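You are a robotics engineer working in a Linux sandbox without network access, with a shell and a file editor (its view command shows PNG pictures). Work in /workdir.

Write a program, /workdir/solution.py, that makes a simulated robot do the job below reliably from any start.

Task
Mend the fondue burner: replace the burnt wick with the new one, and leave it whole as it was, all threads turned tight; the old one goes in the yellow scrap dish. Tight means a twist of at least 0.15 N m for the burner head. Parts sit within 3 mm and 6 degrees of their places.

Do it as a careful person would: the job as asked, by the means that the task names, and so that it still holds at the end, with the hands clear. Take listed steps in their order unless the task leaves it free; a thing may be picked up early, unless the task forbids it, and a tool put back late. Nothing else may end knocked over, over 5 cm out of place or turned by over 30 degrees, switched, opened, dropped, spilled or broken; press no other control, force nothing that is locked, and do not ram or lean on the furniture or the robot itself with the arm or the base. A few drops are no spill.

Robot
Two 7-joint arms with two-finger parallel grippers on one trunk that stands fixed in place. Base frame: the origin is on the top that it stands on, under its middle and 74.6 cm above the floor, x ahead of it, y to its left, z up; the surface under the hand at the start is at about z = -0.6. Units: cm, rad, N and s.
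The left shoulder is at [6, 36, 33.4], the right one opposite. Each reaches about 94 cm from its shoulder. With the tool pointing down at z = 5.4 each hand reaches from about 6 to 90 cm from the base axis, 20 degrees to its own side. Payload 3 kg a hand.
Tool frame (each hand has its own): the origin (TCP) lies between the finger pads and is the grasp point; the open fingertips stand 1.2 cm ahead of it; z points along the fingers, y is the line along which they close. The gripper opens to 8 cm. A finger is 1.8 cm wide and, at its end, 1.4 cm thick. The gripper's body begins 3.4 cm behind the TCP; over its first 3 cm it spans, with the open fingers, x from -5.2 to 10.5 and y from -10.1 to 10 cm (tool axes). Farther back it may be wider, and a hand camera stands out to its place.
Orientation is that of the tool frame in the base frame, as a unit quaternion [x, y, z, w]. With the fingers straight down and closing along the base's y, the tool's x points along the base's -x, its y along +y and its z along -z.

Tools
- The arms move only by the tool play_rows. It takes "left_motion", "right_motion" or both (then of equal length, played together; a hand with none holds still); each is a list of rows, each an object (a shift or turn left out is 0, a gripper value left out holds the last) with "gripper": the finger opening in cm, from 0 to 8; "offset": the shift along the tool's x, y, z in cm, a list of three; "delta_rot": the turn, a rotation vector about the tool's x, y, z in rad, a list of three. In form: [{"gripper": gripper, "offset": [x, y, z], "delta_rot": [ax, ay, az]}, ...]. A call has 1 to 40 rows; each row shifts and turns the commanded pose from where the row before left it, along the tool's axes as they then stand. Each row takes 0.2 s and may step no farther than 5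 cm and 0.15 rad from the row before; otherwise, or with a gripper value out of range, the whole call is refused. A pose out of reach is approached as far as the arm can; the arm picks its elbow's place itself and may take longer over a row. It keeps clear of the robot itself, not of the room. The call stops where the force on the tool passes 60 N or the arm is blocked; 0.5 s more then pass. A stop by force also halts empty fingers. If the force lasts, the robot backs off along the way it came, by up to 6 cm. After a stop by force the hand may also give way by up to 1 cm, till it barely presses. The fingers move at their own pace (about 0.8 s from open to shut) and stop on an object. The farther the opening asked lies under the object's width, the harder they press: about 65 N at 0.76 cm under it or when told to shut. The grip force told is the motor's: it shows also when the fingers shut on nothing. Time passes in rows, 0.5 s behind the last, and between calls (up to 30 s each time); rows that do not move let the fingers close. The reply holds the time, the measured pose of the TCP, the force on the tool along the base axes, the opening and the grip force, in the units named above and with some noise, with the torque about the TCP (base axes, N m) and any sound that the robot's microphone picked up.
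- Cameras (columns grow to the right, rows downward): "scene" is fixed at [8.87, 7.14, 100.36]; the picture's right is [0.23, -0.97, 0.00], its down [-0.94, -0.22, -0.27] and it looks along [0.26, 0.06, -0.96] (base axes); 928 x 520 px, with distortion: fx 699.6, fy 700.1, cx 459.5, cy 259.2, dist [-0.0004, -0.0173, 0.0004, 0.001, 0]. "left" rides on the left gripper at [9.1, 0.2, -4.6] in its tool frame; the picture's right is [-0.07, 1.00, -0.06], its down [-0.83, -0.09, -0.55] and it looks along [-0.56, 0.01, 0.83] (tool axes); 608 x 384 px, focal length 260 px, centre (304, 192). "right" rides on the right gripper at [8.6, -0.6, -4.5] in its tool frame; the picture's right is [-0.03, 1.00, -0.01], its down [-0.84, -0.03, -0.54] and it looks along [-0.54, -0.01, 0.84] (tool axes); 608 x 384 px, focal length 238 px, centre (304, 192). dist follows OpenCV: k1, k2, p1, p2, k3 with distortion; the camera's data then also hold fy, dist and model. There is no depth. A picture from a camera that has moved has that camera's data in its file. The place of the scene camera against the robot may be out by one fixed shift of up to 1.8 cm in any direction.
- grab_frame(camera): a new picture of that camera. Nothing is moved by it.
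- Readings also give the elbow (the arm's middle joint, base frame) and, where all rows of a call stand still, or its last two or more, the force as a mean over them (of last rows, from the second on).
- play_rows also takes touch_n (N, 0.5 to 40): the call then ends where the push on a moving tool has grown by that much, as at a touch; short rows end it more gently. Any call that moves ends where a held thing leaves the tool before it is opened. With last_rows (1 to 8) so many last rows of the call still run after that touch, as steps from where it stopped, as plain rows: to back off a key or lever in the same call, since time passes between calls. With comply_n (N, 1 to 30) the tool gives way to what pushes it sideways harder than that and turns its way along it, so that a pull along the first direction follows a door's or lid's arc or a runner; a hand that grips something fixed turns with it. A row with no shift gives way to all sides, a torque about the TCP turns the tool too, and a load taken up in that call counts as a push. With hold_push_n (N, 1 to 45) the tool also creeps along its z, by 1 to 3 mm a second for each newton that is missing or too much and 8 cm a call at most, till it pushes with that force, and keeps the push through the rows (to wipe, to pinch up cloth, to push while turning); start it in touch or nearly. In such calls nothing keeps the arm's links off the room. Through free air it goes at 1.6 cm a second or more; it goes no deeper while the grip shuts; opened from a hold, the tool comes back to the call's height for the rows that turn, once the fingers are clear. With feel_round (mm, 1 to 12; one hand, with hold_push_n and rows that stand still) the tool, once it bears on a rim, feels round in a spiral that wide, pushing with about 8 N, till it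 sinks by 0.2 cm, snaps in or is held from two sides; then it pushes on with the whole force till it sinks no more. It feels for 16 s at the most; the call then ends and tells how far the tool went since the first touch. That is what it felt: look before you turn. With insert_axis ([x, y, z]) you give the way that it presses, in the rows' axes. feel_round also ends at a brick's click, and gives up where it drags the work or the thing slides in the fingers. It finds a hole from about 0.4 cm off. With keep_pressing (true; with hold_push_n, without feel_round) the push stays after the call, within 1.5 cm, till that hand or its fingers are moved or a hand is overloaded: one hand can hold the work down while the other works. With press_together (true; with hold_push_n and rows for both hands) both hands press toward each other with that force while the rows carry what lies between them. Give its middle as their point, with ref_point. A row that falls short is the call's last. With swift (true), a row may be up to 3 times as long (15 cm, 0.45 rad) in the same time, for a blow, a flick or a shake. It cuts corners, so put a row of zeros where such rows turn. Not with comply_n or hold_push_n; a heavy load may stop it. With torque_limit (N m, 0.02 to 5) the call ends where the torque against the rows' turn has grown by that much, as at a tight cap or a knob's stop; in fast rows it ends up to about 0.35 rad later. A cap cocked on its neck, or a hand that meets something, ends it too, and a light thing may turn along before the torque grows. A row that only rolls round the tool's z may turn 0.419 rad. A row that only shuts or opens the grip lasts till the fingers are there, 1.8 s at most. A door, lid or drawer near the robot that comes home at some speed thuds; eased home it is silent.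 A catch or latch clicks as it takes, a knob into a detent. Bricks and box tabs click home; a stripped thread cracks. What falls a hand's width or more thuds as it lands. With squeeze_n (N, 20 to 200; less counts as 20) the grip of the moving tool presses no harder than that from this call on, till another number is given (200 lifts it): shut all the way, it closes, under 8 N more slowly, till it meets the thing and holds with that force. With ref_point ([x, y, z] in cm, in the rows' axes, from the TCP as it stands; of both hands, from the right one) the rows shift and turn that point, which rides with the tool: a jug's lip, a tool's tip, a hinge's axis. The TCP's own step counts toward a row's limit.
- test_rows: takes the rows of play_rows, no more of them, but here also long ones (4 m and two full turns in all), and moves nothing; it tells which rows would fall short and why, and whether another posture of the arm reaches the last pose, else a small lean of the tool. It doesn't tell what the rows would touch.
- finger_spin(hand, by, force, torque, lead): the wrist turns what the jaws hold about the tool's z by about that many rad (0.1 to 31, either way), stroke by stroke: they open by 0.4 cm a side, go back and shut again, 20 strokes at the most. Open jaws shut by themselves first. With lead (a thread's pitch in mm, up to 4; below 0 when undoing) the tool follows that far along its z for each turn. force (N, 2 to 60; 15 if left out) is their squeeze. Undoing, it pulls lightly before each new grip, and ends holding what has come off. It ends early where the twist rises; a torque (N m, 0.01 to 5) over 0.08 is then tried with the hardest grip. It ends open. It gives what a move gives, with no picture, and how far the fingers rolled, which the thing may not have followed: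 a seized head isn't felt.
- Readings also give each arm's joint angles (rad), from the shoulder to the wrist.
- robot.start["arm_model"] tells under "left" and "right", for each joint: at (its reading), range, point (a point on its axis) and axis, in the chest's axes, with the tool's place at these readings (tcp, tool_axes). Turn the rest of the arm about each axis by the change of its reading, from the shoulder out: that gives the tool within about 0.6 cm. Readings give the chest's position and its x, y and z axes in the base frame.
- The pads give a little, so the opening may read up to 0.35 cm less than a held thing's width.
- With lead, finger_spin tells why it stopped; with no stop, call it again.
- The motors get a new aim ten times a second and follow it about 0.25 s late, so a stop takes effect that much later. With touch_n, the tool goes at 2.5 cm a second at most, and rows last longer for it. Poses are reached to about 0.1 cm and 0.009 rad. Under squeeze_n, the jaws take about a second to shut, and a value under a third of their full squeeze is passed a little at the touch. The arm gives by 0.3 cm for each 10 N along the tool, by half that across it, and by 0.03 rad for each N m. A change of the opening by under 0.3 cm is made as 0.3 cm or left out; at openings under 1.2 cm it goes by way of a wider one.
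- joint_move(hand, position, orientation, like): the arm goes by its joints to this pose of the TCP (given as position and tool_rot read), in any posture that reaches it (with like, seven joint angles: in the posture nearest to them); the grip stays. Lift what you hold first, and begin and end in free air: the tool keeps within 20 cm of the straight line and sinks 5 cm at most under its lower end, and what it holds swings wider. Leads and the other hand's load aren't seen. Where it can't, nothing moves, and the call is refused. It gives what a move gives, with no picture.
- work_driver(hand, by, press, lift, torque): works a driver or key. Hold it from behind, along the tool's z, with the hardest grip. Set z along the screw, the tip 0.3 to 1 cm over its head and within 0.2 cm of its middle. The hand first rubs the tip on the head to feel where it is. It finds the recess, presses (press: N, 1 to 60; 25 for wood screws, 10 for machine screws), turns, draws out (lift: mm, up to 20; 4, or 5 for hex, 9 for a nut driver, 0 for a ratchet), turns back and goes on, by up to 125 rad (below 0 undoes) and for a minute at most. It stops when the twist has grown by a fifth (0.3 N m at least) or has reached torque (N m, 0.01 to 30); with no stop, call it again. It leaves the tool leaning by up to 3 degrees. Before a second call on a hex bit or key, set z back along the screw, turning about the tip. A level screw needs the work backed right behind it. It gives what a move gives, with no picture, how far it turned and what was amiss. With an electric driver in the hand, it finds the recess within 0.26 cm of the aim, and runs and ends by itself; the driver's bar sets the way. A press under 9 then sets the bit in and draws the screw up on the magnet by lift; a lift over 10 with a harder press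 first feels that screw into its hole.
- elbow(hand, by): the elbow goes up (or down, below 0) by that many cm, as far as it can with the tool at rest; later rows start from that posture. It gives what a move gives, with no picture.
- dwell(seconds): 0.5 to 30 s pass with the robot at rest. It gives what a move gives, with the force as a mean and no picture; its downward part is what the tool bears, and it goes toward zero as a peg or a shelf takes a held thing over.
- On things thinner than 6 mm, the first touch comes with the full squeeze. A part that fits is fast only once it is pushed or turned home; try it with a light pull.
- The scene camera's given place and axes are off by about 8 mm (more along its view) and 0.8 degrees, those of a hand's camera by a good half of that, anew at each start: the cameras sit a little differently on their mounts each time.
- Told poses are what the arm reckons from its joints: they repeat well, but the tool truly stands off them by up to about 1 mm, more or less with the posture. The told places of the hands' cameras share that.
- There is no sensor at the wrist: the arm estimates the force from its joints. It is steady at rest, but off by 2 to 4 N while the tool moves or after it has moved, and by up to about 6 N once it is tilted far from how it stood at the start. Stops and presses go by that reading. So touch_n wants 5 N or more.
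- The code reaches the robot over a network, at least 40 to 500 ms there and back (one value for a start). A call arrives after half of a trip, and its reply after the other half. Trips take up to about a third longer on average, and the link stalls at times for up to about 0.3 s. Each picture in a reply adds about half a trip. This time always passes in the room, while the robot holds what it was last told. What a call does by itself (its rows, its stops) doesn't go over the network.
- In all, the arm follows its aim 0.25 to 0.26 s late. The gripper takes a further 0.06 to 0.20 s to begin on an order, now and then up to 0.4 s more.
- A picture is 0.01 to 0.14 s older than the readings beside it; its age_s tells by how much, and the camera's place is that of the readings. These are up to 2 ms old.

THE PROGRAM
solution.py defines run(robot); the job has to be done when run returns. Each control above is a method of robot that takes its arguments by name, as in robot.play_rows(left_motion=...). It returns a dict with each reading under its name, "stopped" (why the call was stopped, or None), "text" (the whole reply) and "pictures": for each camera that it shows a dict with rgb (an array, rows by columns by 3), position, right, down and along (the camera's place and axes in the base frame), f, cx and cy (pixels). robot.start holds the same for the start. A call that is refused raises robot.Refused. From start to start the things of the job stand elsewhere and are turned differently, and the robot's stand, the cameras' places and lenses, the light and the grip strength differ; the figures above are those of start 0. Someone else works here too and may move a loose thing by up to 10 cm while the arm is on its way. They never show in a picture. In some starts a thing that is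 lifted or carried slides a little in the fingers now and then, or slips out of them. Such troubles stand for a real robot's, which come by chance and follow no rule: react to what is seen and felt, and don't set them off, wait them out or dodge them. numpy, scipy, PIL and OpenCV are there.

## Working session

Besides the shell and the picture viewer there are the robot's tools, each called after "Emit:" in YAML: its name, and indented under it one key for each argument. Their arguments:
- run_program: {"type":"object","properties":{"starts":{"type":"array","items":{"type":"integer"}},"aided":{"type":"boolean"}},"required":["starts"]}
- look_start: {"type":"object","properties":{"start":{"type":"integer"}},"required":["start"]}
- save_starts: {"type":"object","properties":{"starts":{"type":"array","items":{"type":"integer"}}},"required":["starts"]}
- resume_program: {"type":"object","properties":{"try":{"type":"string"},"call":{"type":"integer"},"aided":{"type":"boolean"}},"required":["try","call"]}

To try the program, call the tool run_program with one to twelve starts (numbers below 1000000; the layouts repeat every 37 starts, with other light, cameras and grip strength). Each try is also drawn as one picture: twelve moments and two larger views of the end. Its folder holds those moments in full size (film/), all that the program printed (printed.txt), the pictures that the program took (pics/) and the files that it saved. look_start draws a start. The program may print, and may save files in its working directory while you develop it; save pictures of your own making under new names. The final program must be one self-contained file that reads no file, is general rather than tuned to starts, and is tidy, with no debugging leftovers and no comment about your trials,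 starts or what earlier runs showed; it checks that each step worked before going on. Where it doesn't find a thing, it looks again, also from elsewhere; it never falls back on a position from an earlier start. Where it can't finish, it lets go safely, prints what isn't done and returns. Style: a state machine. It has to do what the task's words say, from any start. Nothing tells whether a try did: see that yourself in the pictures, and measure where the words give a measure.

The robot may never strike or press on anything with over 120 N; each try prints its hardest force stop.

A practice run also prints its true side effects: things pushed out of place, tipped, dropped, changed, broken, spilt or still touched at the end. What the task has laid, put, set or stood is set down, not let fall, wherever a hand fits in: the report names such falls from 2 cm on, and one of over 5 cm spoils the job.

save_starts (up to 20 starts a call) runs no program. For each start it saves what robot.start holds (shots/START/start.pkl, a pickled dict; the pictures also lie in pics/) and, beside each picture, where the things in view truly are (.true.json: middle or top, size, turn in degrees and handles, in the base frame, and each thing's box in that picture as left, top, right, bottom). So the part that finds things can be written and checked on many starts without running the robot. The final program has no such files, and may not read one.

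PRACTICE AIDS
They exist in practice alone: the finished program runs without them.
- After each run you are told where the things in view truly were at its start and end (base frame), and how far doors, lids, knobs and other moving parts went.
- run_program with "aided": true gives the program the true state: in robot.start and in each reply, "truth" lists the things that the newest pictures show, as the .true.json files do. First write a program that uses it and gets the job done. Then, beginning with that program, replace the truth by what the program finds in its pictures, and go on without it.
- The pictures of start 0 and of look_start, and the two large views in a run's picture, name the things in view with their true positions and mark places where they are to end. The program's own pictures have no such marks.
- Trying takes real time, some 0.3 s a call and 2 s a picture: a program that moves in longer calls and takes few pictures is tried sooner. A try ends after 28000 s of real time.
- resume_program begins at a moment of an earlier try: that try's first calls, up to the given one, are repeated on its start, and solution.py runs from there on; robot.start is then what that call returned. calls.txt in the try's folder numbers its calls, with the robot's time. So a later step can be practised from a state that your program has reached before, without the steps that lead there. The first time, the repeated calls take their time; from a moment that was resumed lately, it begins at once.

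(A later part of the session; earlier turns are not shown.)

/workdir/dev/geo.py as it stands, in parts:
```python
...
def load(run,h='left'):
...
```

View /workdir/pics/m.png

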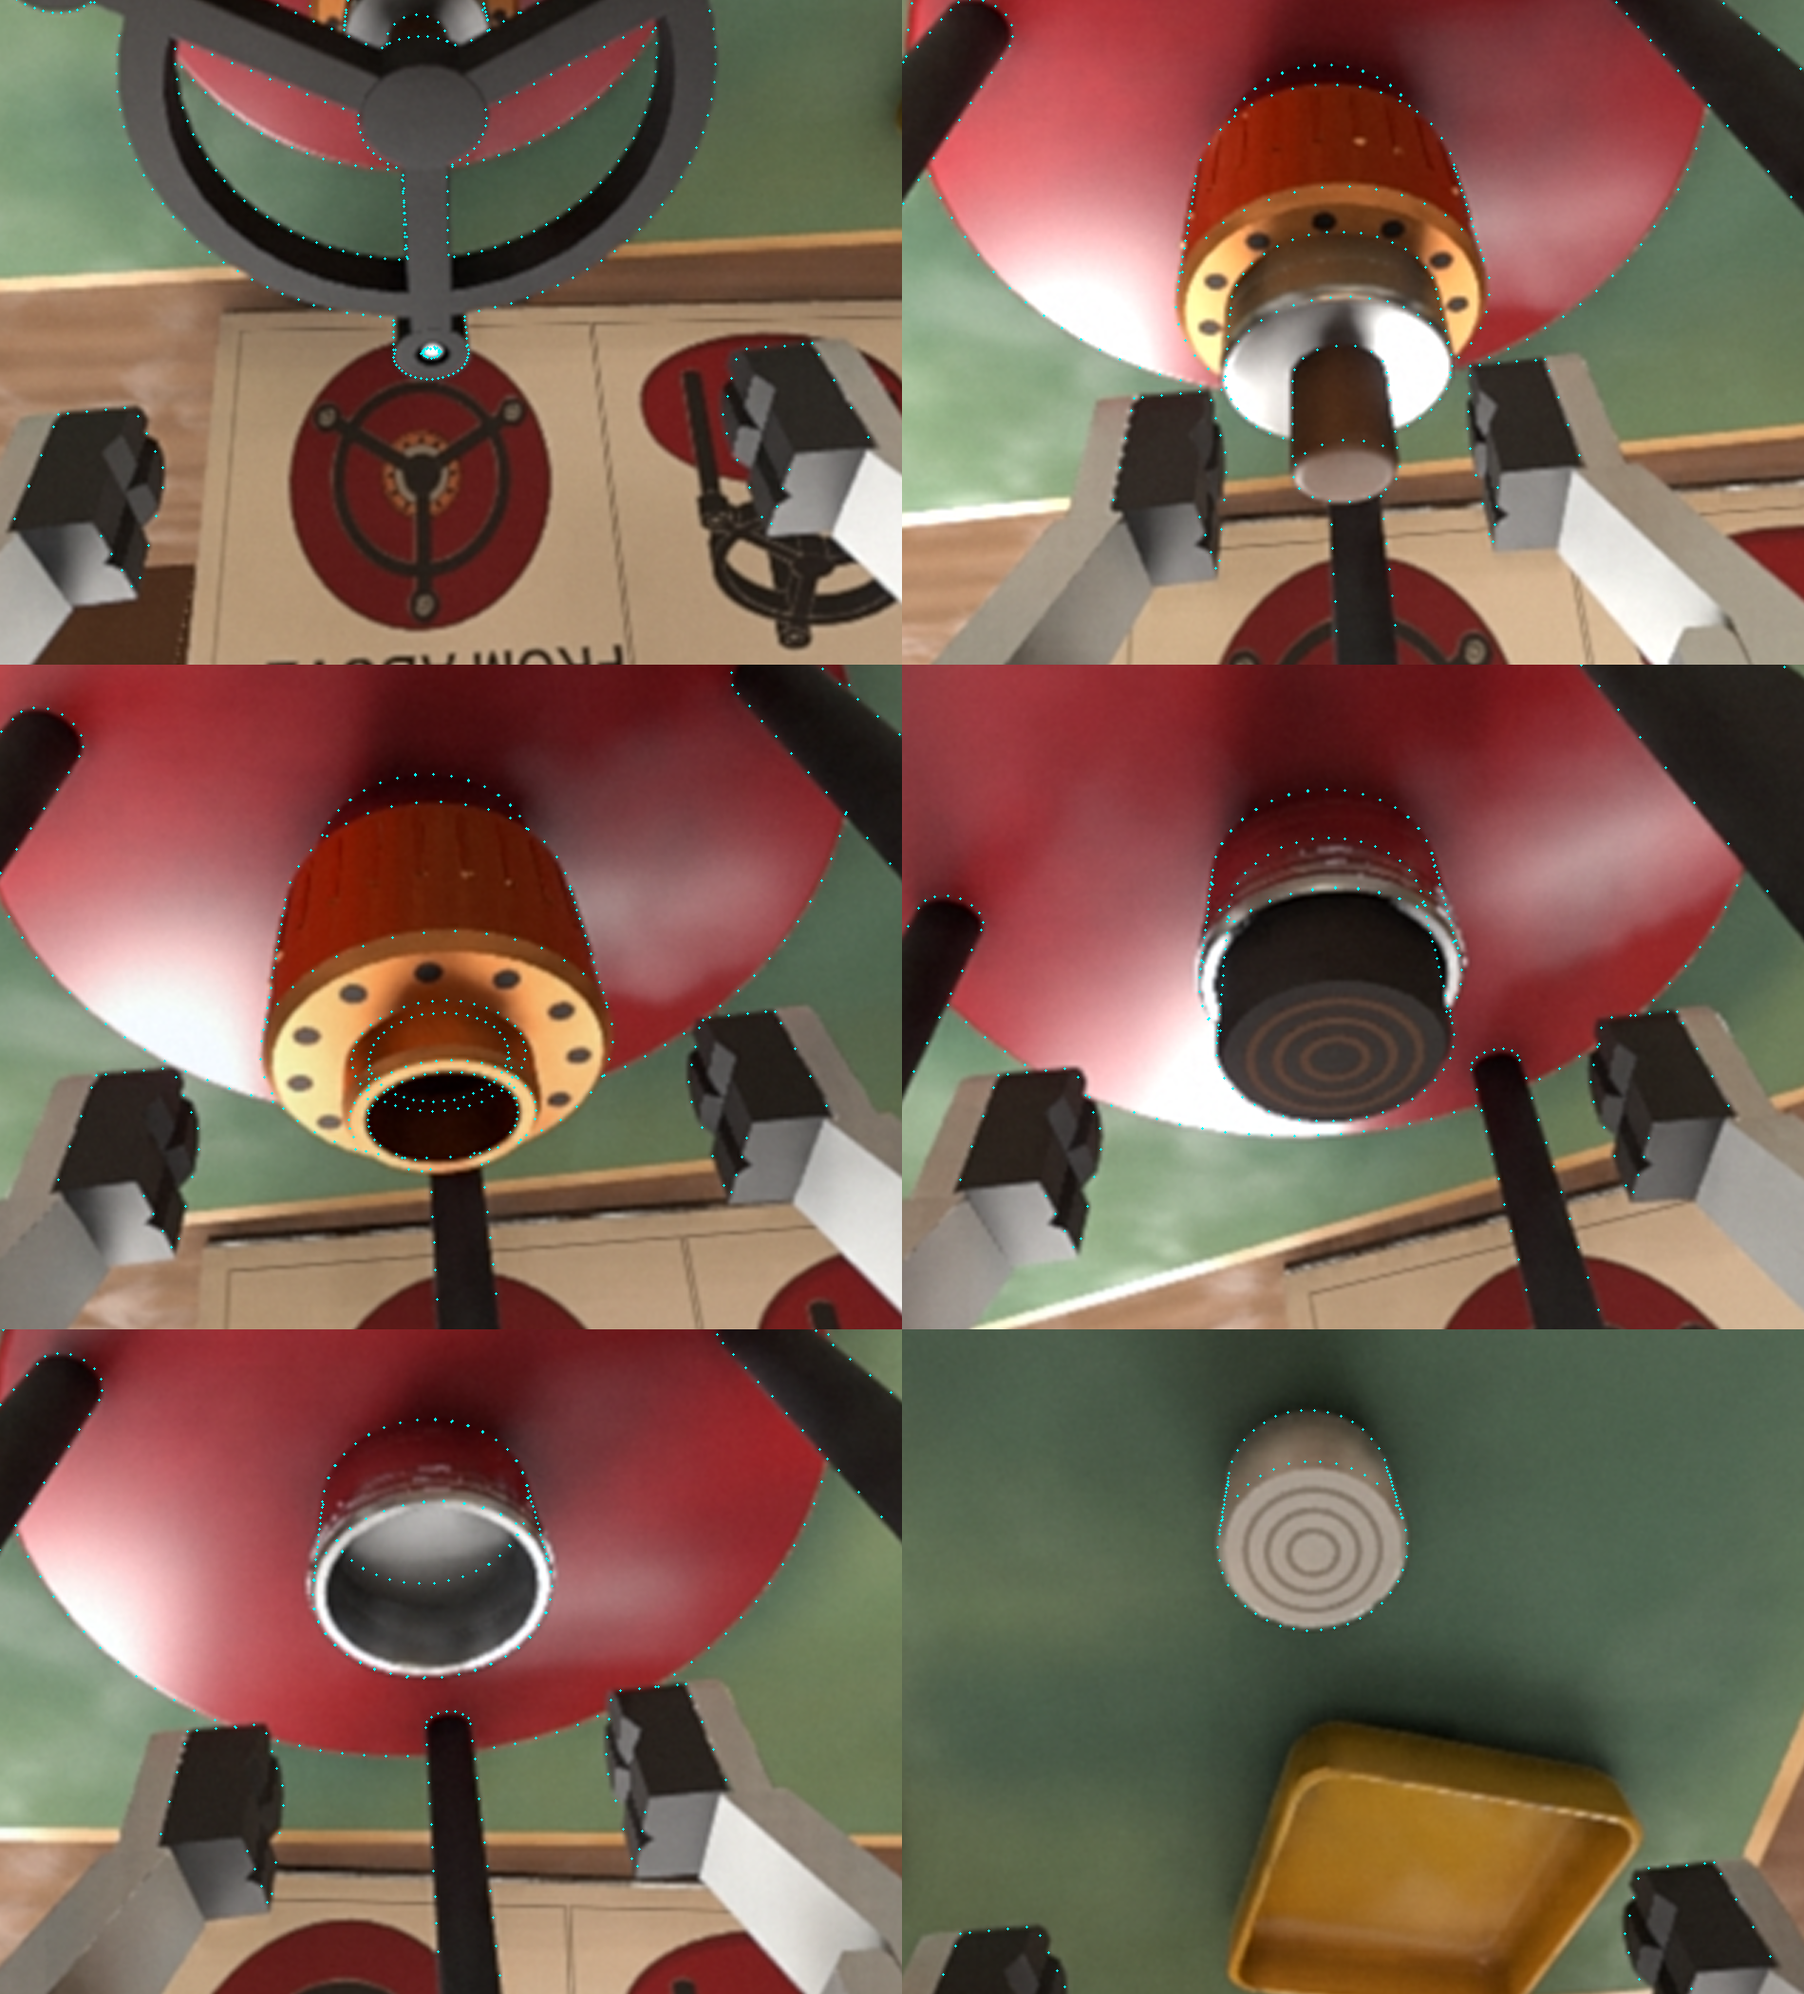

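```bash
cd /workdir && ls && ls src dev runs && cat src/a_geometry.py
```

```text
dev
pics
runs
shots
show_true.py
solution.py
src
start0
dev:
e1.py
e10.py
e2.py
e3.py
e4.py
e5.py
e6.py
e7.py
e8.py
e9.py
g1.py
geo.py
lib0.py
mont.py

runs:
003_start0
004_start0
005_start0
006_start0
007_start0
008_start0
009_start17
010_start10
010_start17
010_start4
011_start0
012_start0

src:
a_geometry.py
"""Mend the fondue burner: take it apart, scrap the burnt wick, fit the new one and build it up again.

Lengths are in cm, angles in rad, forces in N. A pose is a 4 x 4 matrix in the base frame.
The file runs from the bottom up: shapes, sight, the arms, the workplace, handling, and the state machine.
"""
from collections import namedtuple

import cv2
import numpy as np
from scipy import ndimage
from scipy.spatial.transform import Rotation

UP = np.array([0.0, 0.0, 1.0])
THIRD = 2 * np.pi / 3


# ---------------------------------------------------------------- poses

def pose(position=(0, 0, 0), axes=None):
    matrix = np.eye(4)
    matrix[:3, 3] = position
    if axes is not None:
        matrix[:3, :3] = axes
    return matrix


def turn(rotvec):
    return cv2.Rodrigues(np.asarray(rotvec, float))[0]


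def rotvec_of(axes):
    return Rotation.from_matrix(axes).as_rotvec()


def inverse(matrix):
    return np.linalg.inv(matrix)


def apply(matrix, points):
    return np.asarray(points, float) @ matrix[:3, :3].T + matrix[:3, 3]


def shifted(matrix, by):
    return pose(matrix[:3, 3] + by, matrix[:3, :3])


def at_height(matrix, z):
    return shifted(matrix, (z - matrix[2, 3]) * UP)


def heading(angle):
    return np.array([np.cos(angle), np.sin(angle), 0.0])


def bearing(vector):
    return np.arctan2(vector[1], vector[0])


def wrap(angle, period=2 * np.pi):
    return (angle + period / 2) % period - period / 2


def tilt_of(matrix):
    return np.arccos(np.clip(matrix[2, 2], -1, 1))


def swing(start, end):
    """The shortest rotation that takes one unit vector to another."""
    axis = np.cross(start, end)
    sine = np.linalg.norm(axis)
    axis = axis / sine if sine > 1e-9 else np.array([1.0, 0.0, 0.0])
    return turn(axis * np.arctan2(sine, start @ end))


def pointing_down(yaw, lean=0.0):
    """Tool axes with the camera facing along yaw. A positive lean tips the hand away from its camera."""
    return turn(yaw * UP) @ np.diag([-1.0, 1.0, -1.0]) @ turn([0, lean, 0])


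def blend(start, end, share):
    rotvec = rotvec_of(start[:3, :3].T @ end[:3, :3])
    return pose((1 - share) * start[:3, 3] + share * end[:3, 3], start[:3, :3] @ turn(share * rotvec))


def apart(first, second):
    """The distance and the angle between two poses."""
    between = inverse(first) @ second
    return np.linalg.norm(between[:3, 3]), np.linalg.norm(rotvec_of(between[:3, :3]))


def flat_distance(first, second):
    return np.linalg.norm(np.asarray(first)[..., :2] - np.asarray(second)[..., :2], axis=-1)


# ---------------------------------------------------------------- shapes

def slab(origin, rays, low, high):
    """Where rays enter and leave the space between two parallel planes."""
    rays = np.where(np.abs(rays) < 1e-9, 1e-9, rays)
    first, second = (low - origin) / rays, (high - origin) / rays
    return np.minimum(first, second), np.maximum(first, second)


class Tube:
    """An upright cylinder, hollow if it has a bore."""

    def __init__(self, colour, radius, low, high, bore=0.0, at=(0, 0, 0), sharp=True):
        self.colour, self.radius, self.low, self.high, self.bore = colour, radius, low, high, bore
        self.at, self.sharp = np.array(at, float), sharp

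    def ring(self, radius, z):
        angles = np.linspace(0, 2 * np.pi, 16 if radius < 0.8 else 40 if radius < 3.5 else 90, endpoint=False)
        radial = np.stack([np.cos(angles), np.sin(angles), 0 * angles], 1)
        return self.at + radius * radial + z * UP, np.stack([-radial[:, 1], radial[:, 0], 0 * angles], 1)

    def edges(self, eye):
        """Points and tangents of the rims and of the two flanks as seen from the eye."""
        pieces = [self.ring(r, z) for r in (self.radius, self.bore) if r for z in (self.low, self.high)]
        distance = flat_distance(eye, self.at)
        if distance > self.radius:
            count = 14 if self.high - self.low > 1.9 else 5
            heights = np.linspace(self.low, self.high, count + 2)[1:-1, None] * UP
            for side in (-1, 1):
                radial = heading(bearing(eye - self.at) + side * np.arccos(self.radius / distance))
                pieces.append((self.at + self.radius * radial + heights, np.tile(UP, (count, 1))))
        return pieces

    def surface(self):
        heights = np.linspace(self.low, self.high, int(self.high - self.low) + 2)
        radii = np.arange(self.radius, self.bore, -1.0)[1:]
        return np.vstack([self.ring(self.radius, z)[0][::2] for z in heights]
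                         + [self.ring(r, self.high)[0][::2] for r in radii])

    def hit(self, origin, rays, shrink):
        """How far along each ray the tube begins; inf where it is missed."""
        offset = (origin - self.at)[:2]
        a = np.maximum(rays[:, 0] ** 2 + rays[:, 1] ** 2, 1e-12)
        b = rays[:, :2] @ offset

        def within(radius):
            root = np.sqrt(np.maximum(b * b - a * (offset @ offset - radius ** 2), 0))
            return (-b - root) / a, (-b + root) / a

        near, far = slab(origin[2], rays[:, 2], self.low + shrink, self.high - shrink)
        wall_in, wall_out = within(self.radius - shrink)
        near, far = np.maximum(near, wall_in), np.minimum(far, wall_out)
        if self.bore:
            bore_in, bore_out = within(self.bore + shrink)
            near = np.where((bore_in <= near) & (near < bore_out), bore_out, near)
        return np.where((near < far) & (near > 0), near, np.inf)


class Bar:
    """A box between two corners, in a frame of its own."""

    def __init__(self, colour, low, high, frame=np.eye(4), sharp=True):
        self.colour, self.frame, self.sharp = colour, frame, sharp
        self.low, self.high = np.minimum(low, high).astype(float), np.maximum(low, high).astype(float)

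    def edges(self, eye=None):
        pieces = []
        for axis in range(3):
            count = 12 if self.high[axis] - self.low[axis] > 2.8 else 4
            for corner in ((0, 0), (0, 1), (1, 0), (1, 1)):
                shares = np.insert(np.tile(np.array(corner, float), (count, 1)), axis,
                                   np.linspace(0.12, 0.88, count), axis=1)
                points = apply(self.frame, self.low + shares * (self.high - self.low))
                pieces.append((points, np.tile(self.frame[:3, axis], (count, 1))))
        return pieces

    def surface(self):
        return np.vstack([points[::2] for points, _ in self.edges()])

    def hit(self, origin, rays, shrink):
        axes = self.frame[:3, :3]
        near, far = slab((origin - self.frame[:3, 3]) @ axes, rays @ axes, self.low + shrink, self.high - shrink)
        near, far = near.max(1), far.min(1)
        return np.where((near < far) & (near > 0), near, np.inf)

    def distance(self, points):
        """The distance of each point from the box, below 0 inside it."""
        local = (points - self.frame[:3, 3]) @ self.frame[:3, :3]
        beyond = np.maximum(self.low - local, local - self.high)
        return np.linalg.norm(np.maximum(beyond, 0), axis=1) + np.minimum(beyond.max(1), 0)

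    def corners(self):
        return apply(self.frame, self.low + np.array(list(np.ndindex(2, 2, 2))) * (self.high - self.low))


class Body(namedtuple("Body", "solids pose scale")):
    """A shape at a place. Its own origin is the middle of its underside."""

    @property
    def position(self):
        return self.pose[:3, 3]

    @property
    def matrix(self):
        return self.pose * [self.scale, self.scale, self.scale, 1]

    def moved(self, new_pose):
        return self._replace(pose=new_pose)

    def surface(self):
        return apply(self.matrix, np.vstack([solid.surface() for solid in self.solids]))


def cast(bodies, origin, rays, shrink=0.0):
    """For each ray: how far along it the first body lies, that body's number (or -1) and its colour there."""
    depth = np.full(len(rays), np.inf)
    owner, colour = np.full(len(rays), -1), np.full(len(rays), "", dtype="U8")
    for number, body in enumerate(bodies):
        into = inverse(body.matrix)
        local_origin, local_rays = apply(into, origin), rays @ into[:3, :3].T
        for solid in body.solids:
            reach = solid.hit(local_origin, local_rays, shrink)
            nearer = reach < depth
            depth[nearer], owner[nearer], colour[nearer] = reach[nearer], number, solid.colour
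    return depth, owner, colour
```

```bash
cd /workdir && cat dev/geo.py && cat dev/g1.py && cat dev/lib0.py
```

```text
exec(open('/workdir/src/a_geometry.py').read())
import pickle,json
D0=dict(plate_r=8.1,plate_h=0.8,R=6.7,post_r=0.6,post_h=8.5,pin_r=0.4,tip_r=0.22,tip_h=9.52,cup_r=2.05,cup_b=1.8,cup_h=3.48,
 sup_h=1.15,ring_r=5.5,ring_b=4.65,hub_r=1.2,spoke=0.46,eye_r=1.0,eye_b=0.53,
 head_r=2.4,head_h=2.95,col_r=1.28,col_b=1.0,col_h=3.72,cap_r=1.7,cap_h=1.1,knob_r=0.68,knob_h=2.7,wick_r=1.7,wick_h=2.87,
 pad_x=0.9,pad_y=0.8,pad_z0=-0.6,pad_z1=1.2,fin_y=1.4,pad_y0=0.0)
def shapes(d,w=8):
    g=type('G',(),d); P=[g.R*heading(k*THIRD) for k in range(3)]
    S={}
    S['burner stand']=[Tube('red',g.plate_r,0,g.plate_h),Tube('steel',g.cup_r,g.plate_h,g.cup_h,g.cup_b)]+[t for p in P for t in (Tube('black',g.post_r,g.plate_h,g.post_h,at=p),Tube('steel',g.pin_r,g.post_h,9.1,at=p,sharp=False),Tube('steel',g.tip_r,g.tip_h-0.05,g.tip_h,at=p))]
    S['pot support']=[Tube('black',g.ring_r,0,g.sup_h,g.ring_b),Tube('black',g.hub_r,0,g.sup_h)]+[t for k,p in enumerate(P) for t in (Tube('black',g.eye_r,0,g.sup_h,g.eye_b,at=p),Bar('black',(0.8,-g.spoke,0.05),(6.0,g.spoke,g.sup_h-0.05),pose(axes=turn(k*THIRD*UP))))]
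    S['burner head']=[Tube('copper',g.head_r,0,g.head_h,g.col_b),Tube('copper',g.col_r,g.head_h,g.col_h,g.col_b)]
    S['snuffer']=[Tube('steel',g.cap_r,0,g.cap_h),Tube('brown',g.knob_r,g.cap_h,g.knob_h)]
    S['new wick']=[Tube('cream',g.wick_r,0,g.wick_h)]; S['burnt wick']=[Tube('black',g.wick_r,0,g.wick_h)]
    S['fingers']=[b for s in (-1,1) for b in (Bar('pad',(-g.pad_x,s*(w/2+g.pad_y0),g.pad_z0),(g.pad_x,s*(w/2+g.pad_y),g.pad_z1)),Bar('finger',(-g.pad_x,s*(w/2+g.pad_y),g.pad_z0),(g.pad_x,s*(w/2+g.fin_y),g.pad_z1)),Bar('finger',(-1,s*(w/2),-3.4),(1,s*(w/2+2.6),g.pad_z0),sharp=False))]
    return S
def load(run,h='left'):
    L=pickle.load(open(f'/workdir/runs/{run}/log.pkl','rb')); out=[]; last={}; T={}
    for tag,rep in L:
        last.update(rep)
        for th in rep.get('truth') or []: T[th['name']]=th
        if tag.startswith('grab '+h):
            p=rep['pictures'][h]
            out.append(dict(tag=tag,rgb=p['rgb'],cam=pose(p['position'],np.stack([p['right'],p['down'],p['along']],1)),f=p['f'],w=last[h+'_width'],truth=dict(T)))
    return out
def true_pose(th):
    y=np.radians(th['yaw']+90); c=np.array(th['centre'],float); c[2]=th['foot_top_z'][0]
    if th['name']=='pot support': c-=1.1*heading(y)
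    return pose(c,turn(y*UP))
exec(open('/workdir/dev/geo.py').read())
import sys
V=load('003_start0')+load('004_start0')+load('007_start0')
st=pickle.load(open('/workdir/shots/0/start.pkl','rb')); p=st['pictures']['left']
mount=inverse(pose(st['left_position'],Rotation.from_quat(st['left_tool_rot']).as_matrix()))@pose(p['position'],np.stack([p['right'],p['down'],p['along']],1))
for i,v in enumerate(V): print(i,v['tag'],end='; ')
# groups of views with a static arrangement
names=list(D0); fixed=['tip_h','R']
A=[1,2,3,4,5,6,7,9,10]; B=[15,16,17]; C=[21,22,23]; Dd=[29,30,31,32]; E=[37,38,39]
Ps={'s0':pose([35.2,0.4,0.58],turn(np.radians(-3)*UP)),'s1':pose([35.27,0.5,0.58],turn(np.radians(8.5)*UP)),'w':pose([28.9,20.5,0.58])}
seats={'pot support':'post_h','burner head':2.5,'snuffer':5.45,'burnt wick':1.9,'burner stand':0}
keys=names+['c%d'%i for i in range(7)]+[k+a for k in Ps for a in 'xyr']+['z','hz','wz']
x=np.array([D0[n] for n in names]+[0]*(len(keys)-len(names)),float); x0=x.copy()
sig=np.array([0.15]*len(names)+[0.5]*3+[0.01]*3+[0.005]+[0.1,0.1,0.02]*3+[0.03,0.03,0.03])
for k,s in dict(tip_h=0.02,post_h=0.03,col_h=0.03,head_h=0.03,wick_h=0.03,knob_h=0.03,cup_h=0.03).items(): sig[keys.index(k)]=s
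def world(x,i):
    q=dict(zip(keys,x)); v=V[i]; S=shapes(q,v['w'])
    P={k:pose(M[:3,3]+[q[k+'x'],q[k+'y'],q['z']],turn(q[k+'r']*UP)@M[:3,:3]) for k,M in Ps.items()}
    s=P['s1' if i>=24 else 's0']
    zs={'burner stand':0,'pot support':q['post_h'],'burner head':2.5+q['hz'],'snuffer':2.5+q['hz']+q['head_h'],'burnt wick':1.9+q['wz']}
    parts=['burner stand']+(['pot support','burner head','snuffer'] if i in A+[8] else ['burner head','snuffer'] if i in B else ['burner head'] if i in C else ['burnt wick'] if i in Dd else [])
    bodies=[Body(S[n],shifted(s,zs[n]*UP),1.0) for n in parts]+[Body(S['new wick'],P['w'],1.0),Body(S['fingers'],v['cam']@inverse(mount),1.0)]
    cam=v['cam']@pose([q['c0'],q['c1'],q['c2']],turn([q['c3'],q['c4'],q['c5']]))
    pts=[];tan=[]
    for b in bodies:
        eye=apply(inverse(b.matrix),cam[:3,3])
        for so in b.solids:
            if so.sharp:
                for a,t in so.edges(eye)[:4 if getattr(so,'bore',0) else 2] if isinstance(so,Tube) and flat_distance(apply(inverse(b.matrix),v['cam'][:3,3]),so.at)<so.radius+1.2 else so.edges(eye): pts.append(apply(b.matrix,a)); tan.append(t@b.pose[:3,:3].T)
    return bodies,cam,v['f']*(1+q['c6']),np.vstack(pts),np.vstack(tan)
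def proj(cam,f,P):
    l=apply(inverse(cam),P); return l[:,:2]/np.maximum(l[:,2:],0.1)*f+[303.5,191.5]
use=A+B+C+Dd+E+[8]
def measure(x,i,K):
    bodies,cam,f,P,T=world(x,i); u=proj(cam,f,P); t=proj(cam,f,P+0.01*T)-u; t/=np.linalg.norm(t,axis=1,keepdims=True)+1e-12; n=np.stack([-t[:,1],t[:,0]],1)
    d,_,_=cast(bodies,cam[:3,3],P-cam[:3,3],0.02)
    ok=(d>1)&(u[:,0]>5)&(u[:,0]<602)&(u[:,1]>5)&(u[:,1]<378)
    rays=lambda uu:np.c_[(uu-[303.5,191.5])/f,np.ones(len(uu))]@cam[:3,:3].T
    c1=cast(bodies,cam[:3,3],rays(u+1*n))[2];c2=cast(bodies,cam[:3,3],rays(u-1*n))[2]
    c3=cast(bodies,cam[:3,3],rays(u+3.5*n))[2];c4=cast(bodies,cam[:3,3],rays(u-3.5*n))[2]
    ok&=(c1!=c2)|((c3==c4)&(c1!='black')&(c1!='pad')&(c1!='finger'))
    ds=np.arange(-K-1,K+1.1,0.5); im=np.log(V[i]['rgb'].astype(np.float32)+60)
    pr=0
    for a in (-1.5,0,1.5):
        g=(u[:,None]+a*t[:,None]+ds[None,:,None]*n[:,None]).astype(np.float32); pr=pr+cv2.remap(im,g[...,0],g[...,1],cv2.INTER_CUBIC,borderMode=cv2.BORDER_REPLICATE)/3
    g=np.linalg.norm(ndimage.gaussian_filter1d(pr,1.4,axis=1,order=1),axis=2)*2
    a,b,c=g[:,:-2],g[:,1:-1],g[:,2:]; pk=(b>a)&(b>=c)
    off=ds[1:-1]+0.25*(a-c)/np.minimum(a-2*b+c,-1e-9)*pk
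    s=pk*b**2/(b**2+0.05**2)*(b/b.max(1,keepdims=True).clip(1e-6))
    return ok,u[ok],n[ok],off[ok],s[ok]
for K,sg in ((16,7),(12,4),(8,2.5),(5,1.5),(4,1.0),(4,0.8),(4,0.8)):
    Js=[];Os=[];Ss=[]
    for i in use:
        ok,u,n,off,s=measure(x,i,K); J=np.zeros((len(u),len(x)))
        for k in range(len(x)):
            y=x.copy(); y[k]+=1e-5; _,cam,f,P,_=world(y,i); J[:,k]=((proj(cam,f,P[ok])-u)*n).sum(1)/1e-5
        Js.append(J);Os.append(off);Ss.append(s)
    J=np.vstack(Js);O=np.vstack(Os);S=np.vstack(Ss); dx=0*x
    for it in range(8):
        e=J@dx; w=S*np.exp(-0.5*((O-e[:,None])/sg)**2); W=w.sum(1); tgt=(w*O).sum(1)/(W+1e-9); ww=W/(W+0.2)/sg**2/4
        dx=np.linalg.solve(J.T@(J*ww[:,None])+np.diag(1/sig**2),J.T@(ww*tgt)+(x0-x)/sig**2)
    x=x+dx; print(K,len(J),np.mean(W>0.2),np.sqrt(np.average((tgt-J@dx)**2,weights=ww)))
print({k:round(float(v),3) for k,v in zip(keys,x)})
out=[]
for i in (3,17,23,31,39,8):
    ok,u,n,off,s=measure(x,i,4); im=cv2.resize(V[i]['rgb'][...,::-1],None,fx=3,fy=3,interpolation=cv2.INTER_CUBIC)
    for a in u: cv2.circle(im,(int(round(a[0]*3+1)),int(round(a[1]*3+1))),1,(255,255,0),-1)
    out.append(im[450:1150,450:1400] if i!=8 else im[250:950,450:1400])
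cv2.imwrite('/workdir/pics/m.png',np.vstack([np.hstack(out[i:i+2]) for i in (0,2,4)]))
import numpy as np, pickle, time
from scipy.spatial.transform import Rotation as Rot
DOWN=np.diag([-1.,1.,-1.])
def down(yaw,lean=0.0):
    return Rot.from_euler('z',yaw).as_matrix()@DOWN@Rot.from_euler('y',lean).as_matrix()
class Bot:
    def __init__(s,robot):
        s.r=robot; s.last=robot.start; s.log=[]; s.truth={}
        s.note('start',robot.start)
    def note(s,tag,rep,show=False):
        s.last=dict(s.last,**rep); s.log.append((tag,rep))
        t=rep.get('truth')
        if t:
            for th in (t['things'] if isinstance(t,dict) else t): s.truth[th['name']]=th
        if show: print('##',tag,'\n',rep['text'])
        return rep
    def brief(s,tag,h):
        r=s.last
        extra=[l for l in r['text'].split('\n') if not l.startswith(('left_','right_','chest','t:','stopped','left joints allow','right joints allow'))]
        print(tag[:26],r[h+'_position'],'F',r[h+'_ft_force'],'Tz',r[h+'_wrist_torque'][2],'w',r[h+'_width'],'j7',r[h+'_joint angles'][6],(r['stopped'] or '')[:70],extra or '')
    def pose(s,h):
        return np.array(s.last[h+'_position'],float),Rot.from_quat(s.last[h+'_tool_rot']).as_matrix()
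    def rows(s,h,p,R=None,step=3.0,turn=0.12):
        p0,R0=s.pose(h)
        if R is None: R=R0
        p=np.array(p,float)
        rv=Rot.from_matrix(R0.T@R).as_rotvec()
        n=max(1,int(np.ceil(max(np.linalg.norm(p-p0)/step,np.linalg.norm(rv)/turn))))
        out=[]
        for i in range(n):
            Ri=R0@Rot.from_rotvec(rv*i/n).as_matrix()
            out.append({'offset':(Ri.T@(p-p0)/n).tolist(),'delta_rot':(rv/n).tolist()})
        return out
    def play(s,h,rows,tag='play',**k):
        for i in range(0,len(rows),40):
            rep=s.note(tag,s.r.play_rows(**{h+'_motion':rows[i:i+40]},**k))
            s.brief(tag,h)
            if rep['stopped']: break
        return rep
    def move(s,h,p,R=None,step=3.0,turn=0.12,**k):
        return s.play(h,s.rows(h,p,R,step,turn),tag='move %s'%np.round(p,2),**k)
    def grip(s,h,w,**k):
        return s.play(h,[{'gripper':w},{}],tag='grip %.1f'%w,**k)
    def grab(s,c,tag=''):
        return s.note('grab '+c+' '+tag,s.r.grab_frame(camera=c))
    def view(s,h,target,yaw,dist,elev,tag=''):
        """camera at dist from target, looking elev rad from the vertical"""
        pic=s.r.start['pictures'].get(h) if 'pictures' in s.r.start else None
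        c=np.array([9.0,0,-4.6]); a=np.array([-0.42,0,0.907])
        R=down(yaw,np.arcsin(0.42)-elev)
        p=np.array(target)-dist*(R@a)-R@c
        s.move(h,p,R)
        return s.grab(h,tag)
    def save(s):
        pickle.dump(s.log,open('log.pkl','wb'))
    def tr(s,*names):
        for n in (names or s.truth):
            if n in s.truth: print('   T',n,s.truth[n].get('centre'),s.truth[n].get('yaw'),s.truth[n].get('tilt'))
    def call(s,h,name,**k):
        rep=s.note(name,getattr(s.r,name)(**k)); s.brief(name+str(k),h); return rep
Z=np.array([0,0,1.])
```

```bash
cd /workdir && cat dev/mont.py; ls shots/0 shots/0/pics runs/007_start0 runs/007_start0/pics; cat shots/0/pics/*scene*.true.json | head -120; python -c "
import pickle
s=pickle.load(open('shots/0/start.pkl','rb'))
print(s.keys())
for k,p in s['pictures'].items(): print(k,{a:b for a,b in p.items() if a!='rgb'})
print(s['arm_model'])
print(s['text'])
"
```

```text
import sys,cv2,numpy as np
out=sys.argv[1]; cols=int(sys.argv[2]); sc=float(sys.argv[3]); fs=sys.argv[4:]
ims=[cv2.imread(f) for f in fs]
h,w=ims[0].shape[:2]
L=[]
for f,i in zip(fs,ims):
    i=cv2.resize(i,(int(w*sc),int(h*sc)),interpolation=cv2.INTER_CUBIC if sc>1 else cv2.INTER_AREA)
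    cv2.putText(i,f.split('/')[-1],(3,12),0,0.45,(0,255,255),1); L.append(i)
while len(L)%cols: L.append(L[0]*0)
cv2.imwrite(out,np.vstack([np.hstack(L[r:r+cols]) for r in range(0,len(L),cols)]))
runs/007_start0:
calls.txt
film
film.png
log.pkl
pics
printed.txt
solution.py

runs/007_start0/pics:
074_scene.json
074_scene.png
077_left.json
077_left.png
081_left.json
081_left.png
083_left.json
083_left.png
088_left.json
088_left.png
093_left.json
093_left.png
095_left.json
095_left.png
097_left.json
097_left.png
103_left.json
103_left.png
109_left.json
109_left.png
117_left.json
117_left.png
120_left.json
120_left.png
123_left.json
123_left.png
130_left.json
130_left.png
134_left.json
134_left.png
136_left.json
136_left.png
138_left.json
138_left.png

shots/0:
pics
start.pkl

shots/0/pics:
000_left.json
000_left.png
000_left.true.json
000_right.json
000_right.png
000_right.true.json
000_scene.json
000_scene.png
000_scene.true.json
{"time_s": 0.0, "things": [{"name": "new wick", "centre": [28.9, 20.5, 2.0], "size": [3.4, 3.4, 2.9], "yaw": 20.0, "tilt": 0, "foot_top_z": [0.6, 3.4], "box": [391, 293, 415, 320]}, {"name": "snuffer", "centre": [35.2, 0.4, 7.4], "size": [3.4, 3.4, 2.7], "yaw": -93.0, "tilt": 0, "foot_top_z": [6.0, 8.7], "box": [540, 276, 562, 301]}, {"name": "pot support", "centre": [36.3, 0.3, 9.6], "size": [13.7, 13.3, 1.2], "yaw": -93.0, "tilt": 0, "foot_top_z": [9.1, 10.2], "box": [499, 228, 600, 326]}, {"name": "burner head", "centre": [35.2, 0.4, 4.9], "size": [5.0, 5.0, 3.7], "yaw": -93.0, "tilt": 0, "foot_top_z": [3.1, 6.8], "box": [531, 272, 569, 311]}, {"name": "yellow scrap dish", "top": [40.8, 22.6, 1.0], "size": [8.4, 8.4], "yaw": -110.0}, {"name": "fondue burner leaflet", "centre": [63.1, 10.8, 12.7], "size": [42.0, 19.3, 26.5], "yaw": -96.0, "tilt":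 0, "foot_top_z": [-0.6, 25.9], "box": [371, -5, 707, 212]}, {"name": "scrap dish", "centre": [40.8, 22.6, 1.6], "size": [9.5, 9.5, 2.1], "yaw": 70.0, "tilt": 0, "foot_top_z": [0.6, 2.7], "box": [367, 188, 451, 269]}]}dict_keys(['stopped', 'text', 't', 'left_position', 'left_tool_rot', 'left_ft_force', 'left_wrist_torque', 'left_width', 'left_grip_force', 'left_joint angles', 'left_elbow', 'right_position', 'right_tool_rot', 'right_ft_force', 'right_wrist_torque', 'right_width', 'right_grip_force', 'right_joint angles', 'right_elbow', 'chest position', 'chest axes', 'pictures', 'arm_model'])
scene {'position': array([  8.87,   7.14, 100.36]), 'right': array([ 0.2319, -0.9727,  0.    ]), 'down': array([-0.9369, -0.2233, -0.2688]), 'along': array([ 0.2615,  0.0623, -0.9632]), 'f': 699.6, 'cx': 459.5, 'cy': 259.2, 'fy': 700.1, 'dist': array([-0.0004, -0.0173,  0.0004,  0.001 ,  0.    ]), 'model': 'radial', 'age_s': 0.089}
right {'position': array([ 56.91, -20.06,  37.31]), 'right': array([0.0306, 0.9996, 0.0065]), 'down': array([ 0.8419, -0.0293,  0.5389]), 'along': array([ 0.5388, -0.011 , -0.8424]), 'f': 237.6, 'cx': 304.0, 'cy': 192.0, 'age_s': 0.02}
left {'position': array([49.4 , 33.34, 38.59]), 'right': array([0.0712, 0.9957, 0.0596]), 'down': array([ 0.8271, -0.0923,  0.5545]), 'along': array([ 0.5576,  0.0099, -0.8301]), 'f': 259.7, 'cx': 304.0, 'cy': 192.0, 'age_s': 0.031}
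{'left': {'at': [0.06877, -0.07051, -0.01414, 2.13349, -0.00122, 1.07896, 0.05515], 'range': [[-2.86234, 2.86234], [-1.72788, 1.72788], [-2.86234, 2.86234], [0.10472, 3.03687], [-2.86234, 2.86234], [-0.57596, 3.12414], [-3.64774, 2.07694]], 'point': [[6.0, 36.0, 0.0], [6.0, 36.0, 0.0], [3.78, 36.15, 31.52], [11.99, 35.7, 32.11], [49.68, 33.63, 21.23], [49.68, 33.63, 21.23], [58.46, 33.14, 10.53]], 'axis': [[0.0, 0.0, -1.0], [0.0688, 0.9976, 0.0], [0.0704, -0.0049, -0.9975], [0.0547, 0.9985, -0.001], [-0.88, 0.0487, 0.4725], [0.0553, 0.9985, 0.0], [0.0002, 0.0, 1.0]], 'slides': [False, False, False, False, False, False, False], 'tcp': [58.46, 33.14, 0.53], 'tool_axes': [[-1.0, 0.0001, 0.0002], [0.0001, 1.0, 0.0], [-0.0002, 0.0, -1.0]]}, 'right': {'at': [0.19373, 0.21782, 0.08395, 1.79298, -0.01937, 1.13097, 0.28379], 'range': [[-2.86234, 2.86234], [-1.72788, 1.72788], [-2.86234, 2.86234], [0.10472, 3.03687], [-2.86234, 2.86234], [-0.57596, 3.12414], [-3.64774, 2.07694]], 'point': [[6.0, -36.0, 0.0], [6.0, -36.0, 0.0], [12.7, -34.69, 30.86], [20.44, -32.46, 29.08], [57.22, -21.9, 20.22], [57.22, -21.9, 20.22], [65.67, -19.42, 9.53]], 'axis': [[0.0, 0.0, 1.0], [-0.1925, 0.9813, 0.0], [0.212, 0.0416, 0.9764], [-0.2721, 0.9621, 0.0181], [0.8689, 0.2537, -0.4251], [-0.28, 0.96, 0.0005], [0.0006, 0.0007, -1.0]], 'slides': [False, False, False, False, False, False, False], 'tcp': [65.68, -19.42, -0.47], 'tool_axes': [[-1.0, -0.0001, -0.0006], [-0.0001, 1.0, 0.0007], [0.0006, 0.0007, -1.0]]}}
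t: 0.0
left_position: [58.46, 33.12, 33.95]
left_tool_rot: [0.0, 1.0, 0.0, 0.0]
left_ft_force: [0.0, 0.0, 0.0]
left_wrist_torque: [0.0, 0.0, 0.0]
left_width: 8.0
left_grip_force: 0.0
left_joint angles: [0.068, -0.07, -0.014, 2.133, -0.002, 1.079, 0.056]
left_elbow: [12.03, 35.71, 65.51]
right_position: [65.66, -19.43, 32.93]
right_tool_rot: [0.0, 1.0, 0.0, 0.0]
right_ft_force: [0.0, 0.0, 0.0]
right_wrist_torque: [0.0, 0.0, 0.0]
right_width: 8.0
right_grip_force: 0.0
right_joint angles: [0.194, 0.218, 0.084, 1.792, -0.019, 1.131, 0.284]
right_elbow: [20.4, -32.51, 62.49]
chest position: [-0.01, -0.01, 33.4]
chest axes: [[1.0, -0.0003, 0.0], [0.0003, 1.0, 0.0], [0.0, 0.0, 1.0]]
```

View /workdir/start0/pics/000_scene.png

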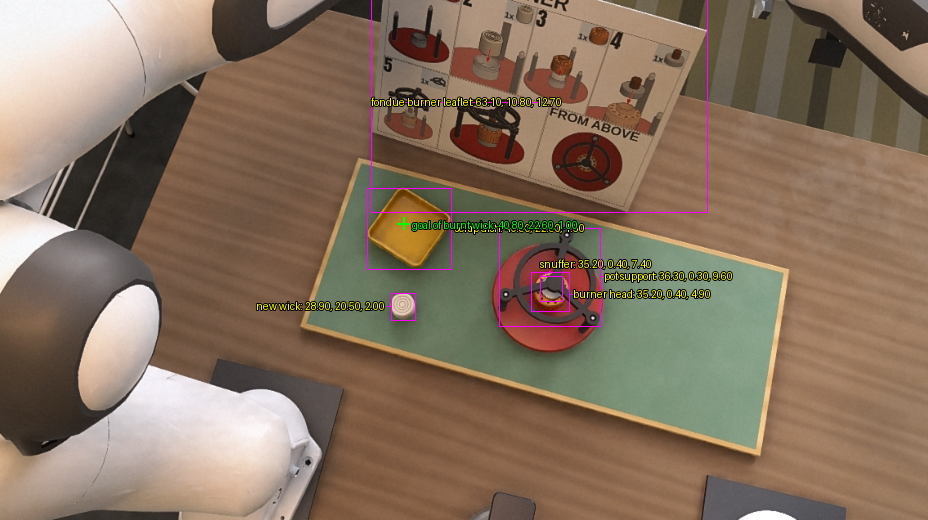

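```bash
cd /workdir && python dev/mont.py pics/m1.png 5 0.42 $(for i in $(seq 0 19); do cp shots/$i/pics/000_scene.png /tmp/s$i.png; echo /tmp/s$i.png; done) && python dev/mont.py pics/m2.png 5 0.42 $(for i in $(seq 20 37) 41 53; do cp shots/$i/pics/000_scene.png /tmp/s$i.png; echo /tmp/s$i.png; done) && python dev/mont.py pics/m3.png 4 0.8 runs/007_start0/pics/*left.png
```

```text
(no output)
```

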